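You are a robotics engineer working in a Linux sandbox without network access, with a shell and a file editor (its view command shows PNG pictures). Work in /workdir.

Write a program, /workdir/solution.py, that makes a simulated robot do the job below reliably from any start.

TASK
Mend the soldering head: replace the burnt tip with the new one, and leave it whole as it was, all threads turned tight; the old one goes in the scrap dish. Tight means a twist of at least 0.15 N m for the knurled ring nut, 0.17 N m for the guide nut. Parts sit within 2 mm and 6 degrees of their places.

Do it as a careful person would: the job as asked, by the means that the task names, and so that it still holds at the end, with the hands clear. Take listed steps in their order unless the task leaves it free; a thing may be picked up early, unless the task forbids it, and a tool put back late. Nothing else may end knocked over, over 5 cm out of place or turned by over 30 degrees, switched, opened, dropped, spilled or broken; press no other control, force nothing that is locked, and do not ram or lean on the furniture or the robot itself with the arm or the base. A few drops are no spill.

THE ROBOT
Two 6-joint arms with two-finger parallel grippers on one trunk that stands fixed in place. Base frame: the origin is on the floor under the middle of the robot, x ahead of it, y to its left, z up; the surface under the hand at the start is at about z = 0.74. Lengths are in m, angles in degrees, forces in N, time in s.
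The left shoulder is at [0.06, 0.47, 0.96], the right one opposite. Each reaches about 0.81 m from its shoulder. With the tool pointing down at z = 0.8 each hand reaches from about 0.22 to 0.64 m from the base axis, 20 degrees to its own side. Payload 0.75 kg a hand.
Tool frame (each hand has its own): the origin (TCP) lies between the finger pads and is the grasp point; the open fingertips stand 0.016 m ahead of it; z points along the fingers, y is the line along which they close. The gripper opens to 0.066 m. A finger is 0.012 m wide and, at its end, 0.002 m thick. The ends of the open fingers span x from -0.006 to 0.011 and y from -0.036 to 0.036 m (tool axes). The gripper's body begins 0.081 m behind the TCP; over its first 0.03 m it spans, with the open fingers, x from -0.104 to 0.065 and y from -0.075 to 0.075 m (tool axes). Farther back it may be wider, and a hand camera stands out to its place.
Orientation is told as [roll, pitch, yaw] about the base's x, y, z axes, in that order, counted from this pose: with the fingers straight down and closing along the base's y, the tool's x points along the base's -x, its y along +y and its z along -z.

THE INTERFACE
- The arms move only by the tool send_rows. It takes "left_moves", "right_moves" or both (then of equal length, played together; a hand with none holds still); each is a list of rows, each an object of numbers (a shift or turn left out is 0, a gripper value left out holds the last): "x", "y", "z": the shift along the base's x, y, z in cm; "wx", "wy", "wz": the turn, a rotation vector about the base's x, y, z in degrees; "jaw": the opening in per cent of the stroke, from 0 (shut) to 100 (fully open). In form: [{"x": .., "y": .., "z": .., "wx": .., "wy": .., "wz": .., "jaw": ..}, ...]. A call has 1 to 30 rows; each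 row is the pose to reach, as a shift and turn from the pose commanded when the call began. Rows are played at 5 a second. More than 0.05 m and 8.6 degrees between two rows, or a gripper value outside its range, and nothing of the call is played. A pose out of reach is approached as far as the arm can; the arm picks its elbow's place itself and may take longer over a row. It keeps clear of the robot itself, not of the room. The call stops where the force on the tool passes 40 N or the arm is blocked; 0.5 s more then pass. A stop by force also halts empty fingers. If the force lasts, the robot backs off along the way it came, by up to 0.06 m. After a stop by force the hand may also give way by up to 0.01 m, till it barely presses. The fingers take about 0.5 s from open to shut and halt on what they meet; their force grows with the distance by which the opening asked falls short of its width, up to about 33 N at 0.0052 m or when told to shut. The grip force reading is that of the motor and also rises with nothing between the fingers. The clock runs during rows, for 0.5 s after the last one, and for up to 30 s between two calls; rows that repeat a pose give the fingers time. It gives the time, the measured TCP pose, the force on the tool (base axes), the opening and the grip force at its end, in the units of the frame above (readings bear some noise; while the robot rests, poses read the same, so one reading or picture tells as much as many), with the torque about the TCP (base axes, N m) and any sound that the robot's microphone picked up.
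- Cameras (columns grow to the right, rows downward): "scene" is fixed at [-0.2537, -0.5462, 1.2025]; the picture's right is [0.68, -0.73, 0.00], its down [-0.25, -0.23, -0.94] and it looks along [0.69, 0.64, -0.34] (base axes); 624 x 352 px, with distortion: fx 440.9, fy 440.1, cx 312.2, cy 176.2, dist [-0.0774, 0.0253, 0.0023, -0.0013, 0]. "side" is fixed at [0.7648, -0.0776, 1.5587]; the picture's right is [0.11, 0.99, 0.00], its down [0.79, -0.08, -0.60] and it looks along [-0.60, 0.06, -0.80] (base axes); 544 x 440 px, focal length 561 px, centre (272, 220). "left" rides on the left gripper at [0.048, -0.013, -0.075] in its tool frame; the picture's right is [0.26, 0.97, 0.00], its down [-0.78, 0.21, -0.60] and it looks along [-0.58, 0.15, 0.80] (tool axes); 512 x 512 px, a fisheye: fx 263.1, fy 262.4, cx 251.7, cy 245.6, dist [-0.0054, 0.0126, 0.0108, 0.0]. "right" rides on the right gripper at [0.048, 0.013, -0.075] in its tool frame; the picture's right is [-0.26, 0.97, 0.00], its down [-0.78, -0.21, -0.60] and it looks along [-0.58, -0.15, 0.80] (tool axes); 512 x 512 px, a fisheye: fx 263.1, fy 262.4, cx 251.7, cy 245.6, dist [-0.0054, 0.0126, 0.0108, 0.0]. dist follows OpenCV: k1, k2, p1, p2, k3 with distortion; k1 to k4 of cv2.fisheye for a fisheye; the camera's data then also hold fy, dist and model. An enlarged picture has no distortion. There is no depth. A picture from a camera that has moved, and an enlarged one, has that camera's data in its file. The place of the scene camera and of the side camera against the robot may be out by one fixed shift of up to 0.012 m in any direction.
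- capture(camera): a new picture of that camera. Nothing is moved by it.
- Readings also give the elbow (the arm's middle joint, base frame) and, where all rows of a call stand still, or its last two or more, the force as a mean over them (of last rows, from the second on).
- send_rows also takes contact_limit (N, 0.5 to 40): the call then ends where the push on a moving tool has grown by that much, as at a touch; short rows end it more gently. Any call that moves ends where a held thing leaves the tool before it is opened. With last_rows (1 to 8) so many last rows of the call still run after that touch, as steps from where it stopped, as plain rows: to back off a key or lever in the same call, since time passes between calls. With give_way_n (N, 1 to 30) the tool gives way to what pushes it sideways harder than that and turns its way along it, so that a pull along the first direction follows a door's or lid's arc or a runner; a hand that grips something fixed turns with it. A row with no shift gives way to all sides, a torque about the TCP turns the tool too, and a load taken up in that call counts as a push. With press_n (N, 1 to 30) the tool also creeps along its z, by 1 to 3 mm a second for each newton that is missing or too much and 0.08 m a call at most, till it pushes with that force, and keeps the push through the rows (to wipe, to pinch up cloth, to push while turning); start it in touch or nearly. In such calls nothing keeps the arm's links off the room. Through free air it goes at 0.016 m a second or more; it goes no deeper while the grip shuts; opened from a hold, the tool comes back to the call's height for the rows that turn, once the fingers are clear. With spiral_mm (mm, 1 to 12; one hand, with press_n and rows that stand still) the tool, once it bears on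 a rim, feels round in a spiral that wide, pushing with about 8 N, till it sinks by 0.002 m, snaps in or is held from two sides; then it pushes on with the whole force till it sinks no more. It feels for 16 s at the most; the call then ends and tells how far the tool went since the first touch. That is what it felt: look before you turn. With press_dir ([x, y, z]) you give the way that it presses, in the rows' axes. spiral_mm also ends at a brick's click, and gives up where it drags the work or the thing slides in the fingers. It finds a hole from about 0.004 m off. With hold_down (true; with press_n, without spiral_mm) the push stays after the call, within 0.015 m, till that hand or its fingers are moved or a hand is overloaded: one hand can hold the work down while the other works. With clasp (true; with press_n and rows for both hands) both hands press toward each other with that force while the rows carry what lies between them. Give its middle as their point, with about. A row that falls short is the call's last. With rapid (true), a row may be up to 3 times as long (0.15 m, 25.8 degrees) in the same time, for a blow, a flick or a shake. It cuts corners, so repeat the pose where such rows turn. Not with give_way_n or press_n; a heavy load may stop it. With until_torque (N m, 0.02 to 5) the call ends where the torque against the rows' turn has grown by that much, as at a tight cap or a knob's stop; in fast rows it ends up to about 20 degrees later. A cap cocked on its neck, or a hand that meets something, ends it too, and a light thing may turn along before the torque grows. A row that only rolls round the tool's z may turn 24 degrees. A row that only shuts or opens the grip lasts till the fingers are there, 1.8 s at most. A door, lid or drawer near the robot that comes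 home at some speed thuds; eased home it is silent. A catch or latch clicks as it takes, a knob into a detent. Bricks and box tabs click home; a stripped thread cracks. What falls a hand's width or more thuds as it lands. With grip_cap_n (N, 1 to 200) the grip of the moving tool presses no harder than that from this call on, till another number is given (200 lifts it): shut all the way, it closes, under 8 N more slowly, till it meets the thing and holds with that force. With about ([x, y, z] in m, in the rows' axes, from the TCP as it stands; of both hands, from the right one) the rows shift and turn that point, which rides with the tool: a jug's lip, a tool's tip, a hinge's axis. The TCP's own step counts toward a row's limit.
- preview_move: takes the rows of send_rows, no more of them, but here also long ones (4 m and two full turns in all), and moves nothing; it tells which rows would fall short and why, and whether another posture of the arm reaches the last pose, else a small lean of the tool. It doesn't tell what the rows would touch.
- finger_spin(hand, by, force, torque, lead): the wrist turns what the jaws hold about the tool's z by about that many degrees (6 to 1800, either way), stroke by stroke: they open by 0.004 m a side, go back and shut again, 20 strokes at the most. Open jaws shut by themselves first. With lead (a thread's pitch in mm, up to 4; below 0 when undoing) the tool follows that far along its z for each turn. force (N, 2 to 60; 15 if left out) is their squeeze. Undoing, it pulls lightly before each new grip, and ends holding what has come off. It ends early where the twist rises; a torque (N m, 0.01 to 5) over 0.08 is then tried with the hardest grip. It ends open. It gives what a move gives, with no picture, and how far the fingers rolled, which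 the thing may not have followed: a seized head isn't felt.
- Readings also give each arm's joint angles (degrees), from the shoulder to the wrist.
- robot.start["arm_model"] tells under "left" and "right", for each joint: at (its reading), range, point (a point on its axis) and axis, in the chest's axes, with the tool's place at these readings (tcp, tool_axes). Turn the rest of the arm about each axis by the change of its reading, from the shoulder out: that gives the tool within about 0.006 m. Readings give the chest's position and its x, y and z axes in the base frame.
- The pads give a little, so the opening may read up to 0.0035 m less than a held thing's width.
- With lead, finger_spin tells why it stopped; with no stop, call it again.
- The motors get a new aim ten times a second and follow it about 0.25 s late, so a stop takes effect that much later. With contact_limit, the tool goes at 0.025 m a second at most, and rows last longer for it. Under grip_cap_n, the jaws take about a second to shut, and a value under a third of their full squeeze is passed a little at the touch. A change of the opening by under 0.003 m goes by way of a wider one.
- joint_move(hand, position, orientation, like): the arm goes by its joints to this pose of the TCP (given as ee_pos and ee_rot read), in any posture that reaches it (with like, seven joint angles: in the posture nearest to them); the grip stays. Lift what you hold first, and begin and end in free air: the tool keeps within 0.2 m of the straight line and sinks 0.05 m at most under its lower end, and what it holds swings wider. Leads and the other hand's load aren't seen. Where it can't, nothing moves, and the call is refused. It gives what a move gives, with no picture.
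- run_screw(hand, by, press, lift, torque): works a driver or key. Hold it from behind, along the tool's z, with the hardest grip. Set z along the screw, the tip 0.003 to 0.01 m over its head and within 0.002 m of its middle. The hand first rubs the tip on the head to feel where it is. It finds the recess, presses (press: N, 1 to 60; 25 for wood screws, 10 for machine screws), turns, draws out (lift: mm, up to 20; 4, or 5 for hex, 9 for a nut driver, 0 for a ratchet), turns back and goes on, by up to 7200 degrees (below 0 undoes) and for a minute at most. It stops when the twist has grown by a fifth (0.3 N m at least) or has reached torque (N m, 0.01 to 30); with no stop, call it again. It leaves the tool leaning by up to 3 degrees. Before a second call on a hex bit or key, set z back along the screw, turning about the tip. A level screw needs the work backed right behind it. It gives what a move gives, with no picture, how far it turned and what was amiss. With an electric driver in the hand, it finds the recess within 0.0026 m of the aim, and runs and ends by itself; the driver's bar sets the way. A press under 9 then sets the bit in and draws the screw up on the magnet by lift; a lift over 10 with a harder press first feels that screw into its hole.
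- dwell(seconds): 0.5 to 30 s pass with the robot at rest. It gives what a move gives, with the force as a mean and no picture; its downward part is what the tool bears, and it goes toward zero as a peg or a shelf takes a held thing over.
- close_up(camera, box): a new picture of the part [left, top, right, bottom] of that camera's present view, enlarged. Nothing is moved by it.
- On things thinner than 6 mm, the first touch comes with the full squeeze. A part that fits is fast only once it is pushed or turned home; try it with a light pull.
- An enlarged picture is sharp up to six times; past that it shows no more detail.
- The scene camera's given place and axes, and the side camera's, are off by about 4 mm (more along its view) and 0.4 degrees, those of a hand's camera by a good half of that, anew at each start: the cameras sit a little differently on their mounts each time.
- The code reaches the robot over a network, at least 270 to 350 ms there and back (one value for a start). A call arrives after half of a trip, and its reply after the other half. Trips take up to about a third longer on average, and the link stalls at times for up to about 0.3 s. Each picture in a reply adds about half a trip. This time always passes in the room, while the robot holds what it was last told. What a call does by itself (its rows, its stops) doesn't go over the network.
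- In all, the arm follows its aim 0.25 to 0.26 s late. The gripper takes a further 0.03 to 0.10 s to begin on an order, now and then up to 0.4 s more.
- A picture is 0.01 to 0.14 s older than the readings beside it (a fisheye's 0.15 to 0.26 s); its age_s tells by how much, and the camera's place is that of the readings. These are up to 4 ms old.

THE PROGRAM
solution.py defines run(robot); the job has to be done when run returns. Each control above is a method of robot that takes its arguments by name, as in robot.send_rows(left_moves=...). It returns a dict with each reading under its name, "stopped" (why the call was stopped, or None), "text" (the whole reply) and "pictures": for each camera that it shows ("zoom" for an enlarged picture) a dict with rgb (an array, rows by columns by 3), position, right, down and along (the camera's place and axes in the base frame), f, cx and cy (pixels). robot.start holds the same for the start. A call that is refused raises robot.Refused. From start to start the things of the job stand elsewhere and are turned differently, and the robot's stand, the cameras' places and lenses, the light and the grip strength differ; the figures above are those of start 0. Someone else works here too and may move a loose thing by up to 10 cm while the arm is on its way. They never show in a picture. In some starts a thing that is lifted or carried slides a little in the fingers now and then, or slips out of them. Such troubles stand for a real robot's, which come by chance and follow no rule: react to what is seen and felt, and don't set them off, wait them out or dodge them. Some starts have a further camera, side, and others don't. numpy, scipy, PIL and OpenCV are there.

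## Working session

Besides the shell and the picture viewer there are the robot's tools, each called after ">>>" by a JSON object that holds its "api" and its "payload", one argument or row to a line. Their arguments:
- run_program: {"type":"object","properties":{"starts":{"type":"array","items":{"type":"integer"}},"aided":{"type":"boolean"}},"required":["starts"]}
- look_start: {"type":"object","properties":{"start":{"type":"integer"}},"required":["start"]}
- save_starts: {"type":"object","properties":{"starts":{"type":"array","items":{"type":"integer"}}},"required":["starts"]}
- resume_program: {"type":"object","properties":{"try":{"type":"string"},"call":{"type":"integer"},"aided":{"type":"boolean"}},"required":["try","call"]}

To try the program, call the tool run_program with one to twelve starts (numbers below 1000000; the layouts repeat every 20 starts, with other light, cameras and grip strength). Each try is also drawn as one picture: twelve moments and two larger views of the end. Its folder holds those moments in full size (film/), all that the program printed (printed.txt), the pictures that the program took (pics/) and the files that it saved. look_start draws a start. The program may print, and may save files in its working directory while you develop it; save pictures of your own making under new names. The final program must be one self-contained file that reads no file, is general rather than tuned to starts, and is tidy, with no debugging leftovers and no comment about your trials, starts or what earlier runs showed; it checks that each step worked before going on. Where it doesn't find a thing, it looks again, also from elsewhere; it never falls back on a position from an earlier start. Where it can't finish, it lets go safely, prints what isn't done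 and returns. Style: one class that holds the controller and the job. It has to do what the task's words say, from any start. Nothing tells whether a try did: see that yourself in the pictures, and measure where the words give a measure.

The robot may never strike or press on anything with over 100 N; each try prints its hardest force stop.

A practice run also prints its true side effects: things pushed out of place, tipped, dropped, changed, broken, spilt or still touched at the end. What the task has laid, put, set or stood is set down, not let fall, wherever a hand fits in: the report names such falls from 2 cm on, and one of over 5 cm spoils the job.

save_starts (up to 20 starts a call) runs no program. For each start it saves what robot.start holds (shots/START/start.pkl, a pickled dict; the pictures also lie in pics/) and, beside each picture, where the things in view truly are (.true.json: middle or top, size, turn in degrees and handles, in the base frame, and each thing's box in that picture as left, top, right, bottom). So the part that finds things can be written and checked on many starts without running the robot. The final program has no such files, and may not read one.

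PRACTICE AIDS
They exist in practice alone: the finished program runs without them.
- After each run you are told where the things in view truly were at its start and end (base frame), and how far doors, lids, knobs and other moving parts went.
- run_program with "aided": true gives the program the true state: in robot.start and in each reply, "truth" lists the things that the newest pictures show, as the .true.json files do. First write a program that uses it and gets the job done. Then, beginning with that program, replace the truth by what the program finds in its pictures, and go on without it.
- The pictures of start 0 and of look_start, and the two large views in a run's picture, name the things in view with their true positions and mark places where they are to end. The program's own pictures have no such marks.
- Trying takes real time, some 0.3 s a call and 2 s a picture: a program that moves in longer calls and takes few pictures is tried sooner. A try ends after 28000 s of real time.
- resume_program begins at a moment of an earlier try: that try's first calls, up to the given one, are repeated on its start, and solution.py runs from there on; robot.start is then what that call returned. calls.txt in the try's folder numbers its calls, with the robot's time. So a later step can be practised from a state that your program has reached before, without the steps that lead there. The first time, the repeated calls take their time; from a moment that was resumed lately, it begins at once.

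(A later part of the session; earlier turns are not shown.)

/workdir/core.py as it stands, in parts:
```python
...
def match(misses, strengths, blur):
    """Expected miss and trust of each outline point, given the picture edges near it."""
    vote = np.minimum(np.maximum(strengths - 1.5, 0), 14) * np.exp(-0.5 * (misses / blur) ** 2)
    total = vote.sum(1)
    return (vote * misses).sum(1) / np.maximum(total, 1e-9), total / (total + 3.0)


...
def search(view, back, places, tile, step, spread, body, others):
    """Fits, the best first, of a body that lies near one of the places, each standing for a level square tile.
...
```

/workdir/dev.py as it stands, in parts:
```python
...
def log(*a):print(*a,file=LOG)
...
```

```bash
cd /workdir; cat > t22.py <<'E'
import glob,re
for f in sorted(glob.glob('runs/03[1-4]_start*/log.txt')):
    L=open(f).read().split('\n');put=False;first=False
    for i,l in enumerate(L):
        if l.startswith('PLAN put') or ('sweep' in l and ' g 3' in l) or ('sweep' in l and re.search(r' g (9|1\d)\.',l)):put=True
        if ' gap  ' in l or 'TROUBLE' in l or 'settle' in l:put=False
        m=re.match(r' *(\d+) obs .z (.{10}) (ok |NO ) ag (\S+) n (\d+) sur (\S+) \[(.*?)\]',l)
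        if m and put:
            o=[float(x) for x in m[7].split()]
            if m[3]=='NO ' or abs(o[2])>2.5 or max(abs(x) for x in o[3:])>3.5:print(f[5:-8],l[:100])
E
python t22.py
```

```text
031_start0  100 obs lz wire guide ok  ag 0.70 n 622 sur 4.3 [ 0.61  0.15 -4.74  0.96 -0.   -0.04] 0.1s [  2.02 
031_start25  166 obs lz sleeve     NO  ag 0.04 n 259 sur 1.2 [-0.14 -0.43 -0.17 -0.02 -0.69  0.09] 0.1s [ -1.9  
031_start35   82 obs lz wire guide ok  ag 0.69 n 529 sur 5.4 [ 0.22  0.77 -5.82  0.69 -0.49  0.  ] 0.1s [  0.39 
031_start38   87 obs lz wire guide ok  ag 0.61 n 507 sur 6.8 [ 0.63 -0.3  -7.92  1.15 -0.88  0.18] 0.1s [  2.42 
032_start47   88 obs lz wire guide ok  ag 0.66 n 584 sur 4.9 [ 0.47  0.15 -5.6   0.67 -0.19  0.11] 0.1s [  0.33 
032_start49   93 obs lz wire guide ok  ag 0.71 n 535 sur 4.8 [-0.13 -0.86 -5.75  0.95 -0.57 -0.58] 0.1s [ -0.32 
033_start60  352 obs lz wire guide NO  ag 0.39 n 530 sur 5.1 [ 0.89 -0.96 -2.58 -3.74 -3.04 -0.26] 0.1s [ -2.48 
033_start60  353 obs lz wire guide ok  ag 0.66 n 527 sur 3.4 [  0.87  -0.31 -10.47   4.97  -2.58  -0.61] 0.2s [ 
033_start66  351 obs lz wire guide ok  ag 0.46 n 518 sur 3.4 [-0.1  -0.03 -1.34 -4.98  0.56  0.48] 0.1s [  1.93 
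033_start67  223 obs lz burnt tip  NO  ag 0.73 n 24 sur 0.9 [-0.6   0.06 -0.46 -0.05  0.84 -0.02] 0.1s [  28.77 
033_start67  224 obs lz burnt tip  NO  ag 0.75 n 24 sur 0.3 [-0.63  0.04 -1.07 -0.03  0.83 -0.02] 0.1s [  28.78 
034_start82  318 obs lz wire guide NO  ag 0.44 n 522 sur 4.2 [ 0.26 -0.64 -4.1  -1.92 -1.43  0.22] 0.1s [ -2.68 
034_start82  319 obs lz wire guide ok  ag 0.71 n 520 sur 2.3 [ 0.65  0.73 -9.89  4.49 -1.1   0.47] 0.2s [ -2.01 
034_start83  574 obs lz sleeve     NO  ag 0.16 n 245 sur 4.6 [ 0.87 -1.35 -0.85  1.79 -3.43  0.72] 0.1s [ -70.2 
034_start83  575 obs lz sleeve     ok  ag 0.73 n 193 sur 6.1 [-2.1  -3.03 -2.86  0.79 -2.55  1.46] 0.1s [ -66.94
034_start84  447 obs rz ring nut   ok  ag 0.50 n 415 sur 2.8 [ 0.09 -0.27 -1.05  0.73  4.79 -0.08] 0.1s [ -4.3  
034_start88   58 obs lz guide nut  ok  ag 0.70 n 370 sur 3.2 [ 0.07  0.28 -3.42 -0.17  2.76 -0.04] 0.1s [-59.88 
034_start89  365 obs lz wire guide NO  ag 0.36 n 616 sur 2.8 [-0.53  0.91 -1.53  1.27  1.26 -0.74] 0.1s [  0.26 
034_start89  366 obs lz wire guide ok  ag 0.55 n 603 sur 1.3 [ 0.31 -0.13 -5.18  1.44  1.24  0.31] 0.2s [  0.54 
034_start89  383 obs lz wire guide NO  ag 0.21 n 649 sur 2.4 [-0.17  0.54  0.48  0.46  0.91  0.26] 0.1s [ -0.26 
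034_start89  384 obs lz wire guide NO  ag 0.40 n 586 sur 3.2 [ -0.11   7.02   7.03 -17.63   0.72   0.11] 0.2s [ 
034_start89  405 obs lz wire guide NO  ag 0.38 n 610 sur 4.3 [ -0.09   7.07   9.9  -18.35  -2.02   1.63] 0.2s [ 
034_start89  406 obs lz wire guide NO  ag 0.38 n 607 sur 3.2 [ -0.09   7.08   9.88 -18.27  -2.06   1.6 ] 0.2s [ 
034_start89  425 obs lz wire guide NO  ag 0.34 n 541 sur 2.8 [ -0.01   7.62  13.38 -20.79   0.79  -0.15] 0.2s [ 
034_start89  426 obs lz wire guide NO  ag 0.38 n 529 sur 3.0 [ -0.39   7.01  12.54 -21.66  -3.3    0.69] 0.2s [ 
034_start89  441 obs lz wire guide NO  ag 0.40 n 526 sur 2.9 [ -0.33   7.27  11.73 -19.9   -3.17   0.88] 0.2s [ 
034_start89  442 obs lz wire guide NO  ag 0.36 n 541 sur 1.9 [ -0.01   7.8   12.5  -19.24   0.46   0.15] 0.2s [ 
034_start89  457 obs lz wire guide NO  ag 0.34 n 541 sur 1.9 [  0.08   7.73  12.43 -19.44   0.87   0.11] 0.2s [ 
034_start89  458 obs lz wire guide NO  ag 0.38 n 618 sur 2.3 [ -0.26   7.36  10.04 -17.74  -3.67   0.77] 0.2s [ 
034_start89  480 obs lz wire guide NO  ag 0.25 n 448 sur 3.0 [ -1.25   7.03   7.4  -19.22  -5.09  -3.04] 0.2s [ 
034_start89  481 obs lz wire guide NO  ag 0.32 n 495 sur 2.0 [ -0.25   5.32  -1.16 -15.98  -3.99  -1.01] 0.2s [ 
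034_start96   82 obs lz wire guide ok  ag 0.73 n 581 sur 5.5 [-0.25  0.04 -6.44  0.88 -0.13 -0.22] 0.1s [  0.34 
```

```bash
cd /workdir; ls; wc -l src/*.py
```

```text
__pycache__
build.py
bundle.py
bundle2.pkl
bundle2.py
chaos.py
chaos2.py
core.py
dev.py
dev_old.py
devlib.py
exp1.py
exp10.py
exp11.py
exp12.py
exp2.py
exp3.py
exp4.py
exp5.py
exp6.py
exp7.py
exp8.py
exp9.py
fingG.pkl
full.py
kitmodel.py
lg.sh
log.txt
mock.py
mockf.py
mont.py
par004.pkl
pics
poses004.pkl
runs
shots
solution.py
src
src_031
src_033
src_034
src_old
start0
t1.py
t10.py
t11.py
t12.py
t13.py
t14.py
t15.py
t16.py
t17.py
t18.py
t19.py
t2.py
t20.py
t21.py
t22.py
t3.py
t4.py
t5.py
t6.py
t7.py
t8.py
t9.py
tri.py
true006.pkl
tw.py
v
   23 src/consts.py
  357 src/ctrl.py
  241 src/geom.py
  664 src/job.py
   41 src/kin.py
   84 src/kit.py
    4 src/main.py
  217 src/vision.py
 1631 total
```

```bash
cd /workdir; cat src/consts.py src/ctrl.py
```

```text
# ---------------------------------------------------------------- how the arms behave

STROKE = 66.0
HARDEST_GRIP = 200
LONGEST_REACH = 594.0    # from the shoulder to the wrist
PARKED = np.array([10.0, 0, 90, 0, 90, 10])
ROLL = np.eye(6)[5]
# Commanded minus reached joint angle after a move downward (first row) and upward (second row).
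LAGS = np.array([[-0.15, -1.9, -0.85, -0.18, -0.2, -0.18], [0.12, -0.25, -0.1, 0.18, 0.2, 0.18]])
LAG_PLAY = np.array([0.15, 0.7, 0.4, 0.12, 0.15, 0.12])
LEARNING = np.array([0.3, 0.5, 0.25, 0.15, 0.15, 0.15])
STILL = np.array([0.025, 0.08, 0.06, 0.06, 0.06, 0.15])
# How far the true joint angles lie from their readings, and how that changes over a long move.
SLIP = (1, 1, 1, 2.5, 2.5, 3)
SLIP_DRIFT = np.array([0.03, 0.05, 0.05, 0.15, 0.15, 0.15])
ROOT_DRIFT = np.array([0.4, 0.4, 0.5, 0, 0, 0])
# Leans of the hand against a part's axis with which the part is fitted.
LEANS = (0, 3, 6, 10, 15, 20, 25, 30, 35, -3, -6, -15, -25, -35)
CERTAIN = 0.55    # share of an outline that must agree with a picture for a part to count as found
# Twist readings (N m) that tell of a nut that meets its seat, and of one that is well past tight.
SNUG, TIGHT = 0.1, 0.29


# ---------------------------------------------------------------- the controller and the job

class Trouble(Exception):
    """A step that could not be done; `missing` is a thing that has to be found before the next try."""

    def __init__(self, text, missing=None):
        super().__init__(text)
        self.missing = missing


class SolderingHeadRepair:
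    """Keeps a tree of frames (arms, cameras, things) whose places a Kalman filter takes from pictures."""

    def __init__(self, robot):
        self.robot = robot
        self.frames, self.doubt = [], np.zeros((0, 0))
        self.arms = [self.new_arm(name) for name in ("left", "right")]
        self.board = self.new_frame("board", None, np.eye(4), np.zeros(6), BOARD, (0, 0, 750), large=True)
        self.stand = self.new_frame("stand", self.board, np.eye(4), (1, 1, 0, 0, 0, 1), STAND, (0, -10, 790), True)
        self.dish = self.new_frame("scrap dish", self.board, np.eye(4), np.zeros(6), DISH, 10 * EZ)

        self.guide_nut = self.new_part("guide nut", GUIDE_NUT, STUD + 858 * EZ, height=14, width=23.2, opening=32,
                                       hold=(0, 0, 13), ledges=(6,), thread=6.0, pitch=1.0, stroke=70,
                                       stances=(-90, 90), shelf=(-60, 145), falls=((90, 12.5), (44, 4.8), (180, 14)))
        self.guide = self.new_part("wire guide", GUIDE, STUD + 848 * EZ, height=34, width=17.3, opening=32,
                                   hold=(0, 19, 12), ledges=(22, 8), headings=(-90, 90), oblong=26, shelf=(0, 150),
                                   falls=((90, 9), (-90, 9)), shifts=((0, -9, -3.5),))
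        self.ring_nut = self.new_part("ring nut", RING_NUT, 825 * EZ, height=16, width=23.8, opening=34,
                                      hold=(0, 0, 10.5), ledges=(62.5, 29.5), thread=4.5, pitch=0.75, stroke=180,
                                      stances=range(-180, 180, 30), shelf=(-58, 194), falls=((90, 13), (180, 16.5)))
        self.sleeve = self.new_part("sleeve", SLEEVE, 834 * EZ, height=36, width=11.2, opening=26,
                                    hold=(0, 0, 31), ledges=(67, 52), shelf=(-58, 194), falls=((94, 13),), squeeze=11)
        self.old_tip, self.new_tip = (
            self.new_part(name, TIP, 832 * EZ, height=60, width=7.5, opening=17, hold=(0, 0, 36), ledges=(25.4,),
                          shelf=SPARE_SHELVES[0], falls=((92, 6.1),), shifts=((0, 0, 0), (0, 0, -14)))
            for name in ("burnt tip", "new tip"))
        self.assume(self.new_tip, self.board, NEW_TIP_SEAT, (0.6, 0.6, 0.1, 0.5, 0.5, 0))
        self.parts = [self.guide_nut, self.guide, self.ring_nut, self.sleeve, self.old_tip, self.new_tip]
        self.sense(robot.start)

    # ------------------------------------------------------------ frames and their doubt

    def new_frame(self, name, parent, place, spread, solids=(), middle=(0, 0, 0), large=False):
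        frame = Record(name=name, parent=parent, place=place, solids=solids, middle=np.array(middle, float),
                       large=large, chain=None, slot=slice(len(self.doubt), len(self.doubt) + 6))
        self.doubt = block_diag(self.doubt, np.diag(np.square(spread, dtype=float)))
        self.frames.append(frame)
        return frame

    def new_arm(self, name):
        start = self.robot.start
        chain = chain_of(start["arm_model"][name], np.array(start["chest position"]) * 1000)
        root = self.new_frame(f"{name} shoulder", None, np.eye(4), (3, 3, 3, 0, 0, 0))
        arm = self.new_frame(name, root, None, SLIP, middle=(3, 0, 0))
        mount = inverse(chain.tool) @ view_of(start["pictures"][name]).told
        camera = self.new_frame(f"{name} camera", arm, mount, (2, 2, 2, 0.2, 0.2, 0.2))
        vars(arm).update(chain=chain, camera=camera, told_mount=mount, slip=np.zeros(6), seen_at=chain.at,
                         aim=chain.at, aim_known=False, lags=LAGS.copy(), load=None, parked=False,
                         undoing=-np.sign(chain.axes[5] @ chain.tool[:3, 2]) * ROLL)
        return arm

    def new_part(self, name, solids, home, height, hold, **traits):
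        """A part of the head.

        hold: the point that goes between the pads; width, opening: finger gaps on it and round it;
        ledges: heights over its seat at which it may catch going on; shelf: where it waits on the pad;
        headings, oblong: those at which a part that is not round is held, and how much wider it is crosswise;
        falls, shifts: the ways in which it rests when it has fallen over, and how far from `hold` it is then taken;
        thread, pitch: of a nut; stroke, stances: the free turn of the hand, and headings of its middle.
        """
        part = self.new_frame(name, self.stand, pose(home), (0.2, 0.2, 0.1, 0, 0, 0), solids, height / 2 * EZ)
        vars(part).update(headings=None, oblong=0, thread=0.0, shifts=((0, 0, 0),), squeeze=HARDEST_GRIP)
        vars(part).update(traits, home=pose(home), hold=np.array(hold, float), height=height)
        return part

    def where(self, frame):
        """Believed pose of a frame in the base frame; an arm's frame is that of its tool."""
        own = forward(frame.chain, frame.joints + frame.slip) if frame.chain else frame.place
        return own if frame.parent is None else self.where(frame.parent) @ own

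    def slopes(self, frame):
        """How a frame shifts and turns (base axes) with each value that the filter estimates."""
        if frame is None:
            return np.zeros((6, len(self.doubt)))
        slopes = self.slopes(frame.parent)
        if frame.chain:
            tool, own = forward(frame.chain, frame.joints + frame.slip, True)
            slopes[:, frame.slot] = adjoint(pose(tool[:3, 3])) @ own
        else:
            slopes[:, frame.slot] = adjoint(self.where(frame) @ pose(frame.middle))
        return slopes

    def slopes_between(self, frame, other):
        """The same against another frame, in the first one's axes and about its middle."""
        return adjoint(inverse(self.where(frame) @ pose(frame.middle))) @ (self.slopes(frame) - self.slopes(other))

    def revise(self, change):
        for frame in self.frames:
            step = change[frame.slot]
            if frame.chain:
                frame.slip = frame.slip + step
            else:
                frame.place = frame.place @ about(frame.middle, step[3:], step[:3])

    def loosen(self, frame, spread, axes=None):
        """Admits that a frame may have moved by that much, in its own axes or in those of a base pose."""
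        into = np.eye(6) if axes is None else adjoint(inverse(self.where(frame) @ pose(frame.middle)) @ axes)
        self.doubt[frame.slot, frame.slot] += into @ np.diag(np.square(spread)) @ into.T

    def assume(self, frame, parent, place, spread):
        """Puts a frame at a place of another one, in whose axes the spread is told; what was believed is forgotten."""
        frame.parent, frame.place = parent, place
        self.doubt[frame.slot], self.doubt[:, frame.slot] = 0, 0
        self.loosen(frame, spread, self.where(frame) @ pose(frame.middle, place[:3, :3].T))

    def attach(self, frame, parent):
        """Lets a frame, where it is, ride on another one."""
        change = np.eye(len(self.doubt))
        change[frame.slot] = self.slopes_between(frame, parent)
        self.doubt = change @ self.doubt @ change.T
        frame.parent, frame.place = parent, inverse(self.where(parent)) @ self.where(frame)

    def spin(self, part, place):
        """Redraws the frame of a round part, turned about its axis so that it has this base pose."""
        turn = inverse(self.where(part)) @ place
        change = np.eye(len(self.doubt))
        change[part.slot, part.slot] = adjoint(inverse(turn))
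        self.doubt = change @ self.doubt @ change.T
        part.place = part.place @ turn

    # ------------------------------------------------------------ readings and moves

    def sense(self, reply):
        for arm in self.arms:
            read = lambda key: np.array(reply[f"{arm.name}_{key}"], float)
            axes = Rotation.from_euler("xyz", read("ee_rot"), degrees=True).as_matrix() @ pointing(0)
            arm.joints = solve(arm.chain, pose(read("ee_pos") * 1000, axes), read("joint angles")[arm.chain.moving])[0]
            arm.gap, arm.force, arm.torque = read("finger_gap") * 1000, read("contact_force"), read("wrist_torque")
            arm.solids = fingers(arm.gap)
        return reply

    def hand(self, arm, joints):
        """True pose of the tool at these joint readings."""
        return arm.parent.place @ forward(arm.chain, joints + arm.slip)

    def joints_for(self, arm, goal, near=None):
        """Joint readings at which the tool truly is at `goal`, else None; without `near`, wrist unflipped."""
        start = PARKED if near is None else near + arm.slip
        joints, miss = solve(arm.chain, inverse(arm.parent.place) @ goal, start)
        joints = joints - arm.slip
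        low, high = arm.chain.range.T + [[2], [-2]]
        if near is None:
            joints[5], low[3:], high[3:] = wrap(joints[5]), (-80, 12, -165), (80, 120, 165)
        return joints if miss < 0.05 and ((low < joints) & (joints < high)).all() else None

    def wrist_from_shoulder(self, arm, goal):
        return apply(goal, WRIST) - apply(arm.parent.place, arm.chain.points[1])

    def leant(self, arm, goal):
        """The tool pose, leaning outward as far as the arm needs to reach it."""
        for _ in range(60):
            reach = self.wrist_from_shoulder(arm, goal)
            if np.linalg.norm(reach) < LONGEST_REACH:
                break
            goal = about(apply(goal, 8 * EZ), unit(np.cross(goal[:3, 2], reach))) @ goal
        return goal

    def swing_to(self, arm, joints):
        """Free-air move by the joints; it also makes the commanded pose known."""
        goal = forward(arm.chain, joints)
        angles = Rotation.from_matrix(goal[:3, :3] @ pointing(0)).as_euler("xyz", degrees=True)
        like = np.zeros(7)
        like[arm.chain.moving] = joints
        self.sense(self.robot.joint_move(hand=arm.name, position=(goal[:3, 3] / 1000).tolist(),
                                         orientation=angles.tolist(), like=like.tolist()))
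        arm.aim, arm.aim_known = joints.copy(), True

    def regain_aim(self, arm):
        if not arm.aim_known:
            self.swing_to(arm, arm.joints + arm.lags.mean(0))

    def send(self, arm, aims, gaps=None, **options):
        """Plays commanded joint angles, and finger gaps, as rows; returns why they stopped early."""
        steps, last = [], arm.aim
        for aim, gap in zip(aims, gaps or [None] * len(aims)):
            way = difference(forward(arm.chain, last), forward(arm.chain, aim))
            most = 8.3 if np.any(aim[:5] != last[:5]) else 23.5
            count = math.ceil(max(np.linalg.norm(way[:3]) / 45, np.linalg.norm(way[3:]) / most, 1))
            steps += [(part_way, gap) for part_way in np.linspace(last, aim, count + 1)[1:]]
            last = aim
        for first in range(0, len(steps), 30):
            origin, rows = forward(arm.chain, arm.aim), []
            for aim, gap in steps[first:first + 30]:
                way = difference(origin, forward(arm.chain, aim)) * [0.1, 0.1, 0.1, 1, 1, 1]
                rows.append(dict(zip(("x", "y", "z", "wx", "wy", "wz"), way.tolist())))
                if gap is not None:
                    rows[-1]["jaw"] = 100 * gap / STROKE
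            stop = self.sense(self.robot.send_rows(**{f"{arm.name}_moves": rows}, **options))["stopped"]
            arm.aim = aim
            if stop or "press_n" in options:
                arm.aim, arm.aim_known = arm.joints + np.clip(0, *arm.lags), False
            if arm.load and (arm.gap < arm.load.width - 4 or "left the tool" in (stop or "")):
                self.lose(arm)
            if stop:
                return stop
        return None

    def follow(self, arm, path, gap=None, free=True):
        """Leads the joints along a path, taking up each one's friction lag where it sets off."""
        at, lag, aims = arm.joints, arm.aim - arm.joints, []
        way = np.zeros(6, int)
        for joints in path:
            way = np.where(np.abs(joints - at) > STILL, np.sign(joints - at), way).astype(int)
            at = np.where(np.abs(joints - at) > STILL, joints, at)
            aims.append((at, way))
        sets_off = np.array([next((way[k] for _, way in aims if way[k]), 0) for k in range(6)])
        lag_for = lambda way: np.where(way == 0, lag, np.where(way > 0, arm.lags[1], arm.lags[0]))
        aims = [arm.joints + lag_for(sets_off)] + [at + lag_for(np.where(way, way, sets_off)) for at, way in aims]
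        before, farthest = arm.joints, aims[-1]
        aims += [farthest, at + arm.lags.mean(0)]
        stop = self.send(arm, aims, [gap] * len(aims))
        if stop:
            raise Trouble(f"the {arm.name} arm was {stop}")
        for k in np.flatnonzero(np.abs(at - before) > 2 * STILL) if free and arm.aim_known else ():
            side = int(way[k] > 0)
            learnt = arm.lags[side, k] + LEARNING[k] * (farthest[k] - arm.joints[k] - arm.lags[side, k])
            arm.lags[side, k] = np.clip(learnt, LAGS[side, k] - LAG_PLAY[k], LAGS[side, k] + LAG_PLAY[k])

    def glide(self, arm, goal, speed=100.0, gap=None, free=True):
        """Moves the tool on a straight line, leaning it where the arm would fall short."""
        start = self.where(arm)
        way = difference(start, goal)
        path = [arm.joints]
        for share in eased(max(7 * np.linalg.norm(way[:3]) / speed, np.linalg.norm(way[3:]) / 5)):
            path.append(self.joints_for(arm, self.leant(arm, between(start, goal, share)), path[-1]))
            if path[-1] is None:
                raise Trouble(f"the {arm.name} hand cannot reach {np.round(goal[:3, 3])}")
        self.follow(arm, path[1:], gap, free)

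    def sweep(self, arm, goal):
        """Moves through free air to a tool pose, with each joint turning evenly."""
        start, joints = arm.joints, self.joints_for(arm, self.leant(arm, goal))
        if joints is None:
            raise Trouble(f"the {arm.name} arm has no posture for {np.round(goal[:3, 3])}")
        way = difference(self.where(arm), self.hand(arm, joints))
        count = max(np.linalg.norm(way[:3]) / 27, np.linalg.norm(way[3:]) / 5, np.abs(joints - start).max() / 7)
        self.follow(arm, [start + share * (joints - start) for share in eased(count)])

    def miss(self, arm, goal, point):
        """Shift that `point` of the tool still has to make, and the turn, to be at `goal`."""
        now = self.where(arm)
        return np.r_[apply(goal, point) - apply(now, point), difference(now, goal)[3:]]

    def nudge(self, arm, goal, point):
        """Brings a point of the tool over its goal with the wrist alone, whose steps are finest."""
        miss = self.miss(arm, goal, point)
        slopes = np.array([self.miss(arm, self.hand(arm, arm.joints + step), point) for step in np.eye(6)[3:]]).T
        weights = np.array([1, 1, 0.05, 0.3, 0.3, 0.3])
        step = np.linalg.lstsq(slopes * weights[:, None], miss * weights, rcond=None)[0]
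        step = np.r_[0, 0, 0, step * (np.abs(step) > STILL[3:] / 2)]
        lag = np.where(step > 0, arm.lags[1], arm.lags[0])
        self.send(arm, [np.where(step != 0, arm.joints + step + lag, arm.aim)])

    def settle(self, arm, goal, across, point=(0, 0, 10), height=1.6):
        """Corrects till a point of the tool is that near its goal, asking less with each try."""
        for patience in np.linspace(1, 1.6, 12):
            miss = self.miss(arm, goal, point) / patience
            if np.linalg.norm(miss[:2]) > max(2.2, across) or abs(miss[2]) > height or np.linalg.norm(miss[3:]) > 1:
                self.glide(arm, goal, 30)
            elif np.linalg.norm(miss[:2]) > across:
                self.nudge(arm, goal, point)
            else:
                return

    def set_gap(self, arm, gap, squeeze=HARDEST_GRIP):
        self.send(arm, [arm.aim] * 2, [gap] * 2, grip_cap_n=squeeze)

    # ------------------------------------------------------------ seeing

    def picture(self, arm):
        return self.noted(arm, self.robot.capture(camera=arm.name)["pictures"][arm.name])

    def enlarged(self, whole, point, size):
        """Close-up of `size` mm around a point, from the camera that took the whole picture."""
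        spot = apply(inverse(self.where(whole.arm.camera)), point)
        half = np.clip(whole.focal[0] * math.atan2(size / 2, np.linalg.norm(spot)), 43, 130)
        u, v = np.clip(project(whole, spot), half, whole.size - half)
        window = [int(u - half), int(v - half), int(u + half), int(v + half)]
        return self.noted(whole.arm, self.robot.close_up(camera=whole.arm.name, box=window)["pictures"]["zoom"])

    def noted(self, arm, picture):
        """View of a hand camera; the farther the arm has moved, the less its calibration is trusted."""
        view = view_of(picture)
        view.arm = arm
        arm.joints = solve(arm.chain, view.told @ inverse(arm.told_mount), arm.joints)[0]
        moved = 0.03 + min(np.linalg.norm((arm.joints - arm.seen_at) * [1, 1, 1, 0.5, 0.5, 0.2]) / 30, 1.0)
        arm.seen_at = arm.joints
        self.loosen(arm, SLIP_DRIFT * math.sqrt(moved))
        self.loosen(arm.parent, ROOT_DRIFT * math.sqrt(moved))
        return view

    def in_the_way(self, view, *bodies):
        """Poses in camera axes and solids of all that may hide these bodies."""
        back = inverse(self.where(view.arm.camera))
        things = [(thing, thing.solids) for thing in (self.board, self.stand, self.dish, *self.parts)]
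        things += [(arm, fingers(arm.gap, -70)) for arm in self.arms]
        return [(back @ self.where(thing), solids) for thing, solids in things if thing not in bodies]

    def observe(self, view, body, near=None, least=0.45):
        """Fits a body's outline to a view and, if it agrees, revises all frames by it.

        `near` is its pose in camera axes, where a search has told that already.
        """
        camera = view.arm.camera
        expect = lambda: inverse(self.where(camera)) @ self.where(body)
        slopes = self.slopes_between(body, camera)
        sight = apply(inverse(expect()), np.zeros(3)) - body.middle
        depth, turn = (0.001, 0.04) if body.large else (0.005, 0.3)
        floor = block_diag(0.06 ** 2 * np.eye(3) + np.outer(sight, sight) * depth ** 2, np.eye(3) * turn ** 2)
        doubt = slopes @ self.doubt @ slopes.T + floor
        others = self.in_the_way(view, body)
        if near is None:
            fit = track(view, expect(), doubt, body, others)
        else:
            fit = fit_pose(view, near, expect(), doubt, body, others)
        miss = offset(expect(), fit.place, body.middle)
        fit.surprise = math.sqrt(miss @ np.linalg.solve(doubt, miss))
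        view.fit = fit
        if fit.agreement < least or fit.points < 25 or fit.surprise > 7:
            return False
        gain = self.doubt @ slopes.T @ np.linalg.inv(doubt)
        self.revise(gain @ miss)
        left = offset(expect(), fit.place, body.middle) - (miss - slopes @ gain @ miss)
        self.revise(gain @ left)
        self.doubt = self.doubt - gain @ (doubt - fit.doubt) @ gain.T
        return True

    def look(self, arm):
        """Takes a picture, and from it the hand's place against as much of the kit as is in view."""
        view = self.picture(arm)
        for widening in (1, 3):
            shown = {body.name: (self.observe(view, body), view.fit.points) for body in (self.stand, self.board)}
            if not any(points > 180 and not seen for seen, points in shown.values()):
                return view
            if not shown["board"][0]:
                self.loosen(arm, widening * 5 * SLIP_DRIFT)
            self.loosen(self.stand, widening * np.array([2, 2, 0, 0, 0, 1.5]))
        if not any(seen for seen, _ in shown.values()):
            raise Trouble(f"the {arm.name} camera does not see the kit")
        return view

    def inspect(self, whole, part, least=0.45):
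        """Takes a part's place from a close-up; tells whether it was seen."""
        middle, size = apply(self.where(part), part.middle), 90 if part.headings else max(50, 1.6 * part.height)
        return self.observe(self.enlarged(whole, middle, size), part, least=least)
```

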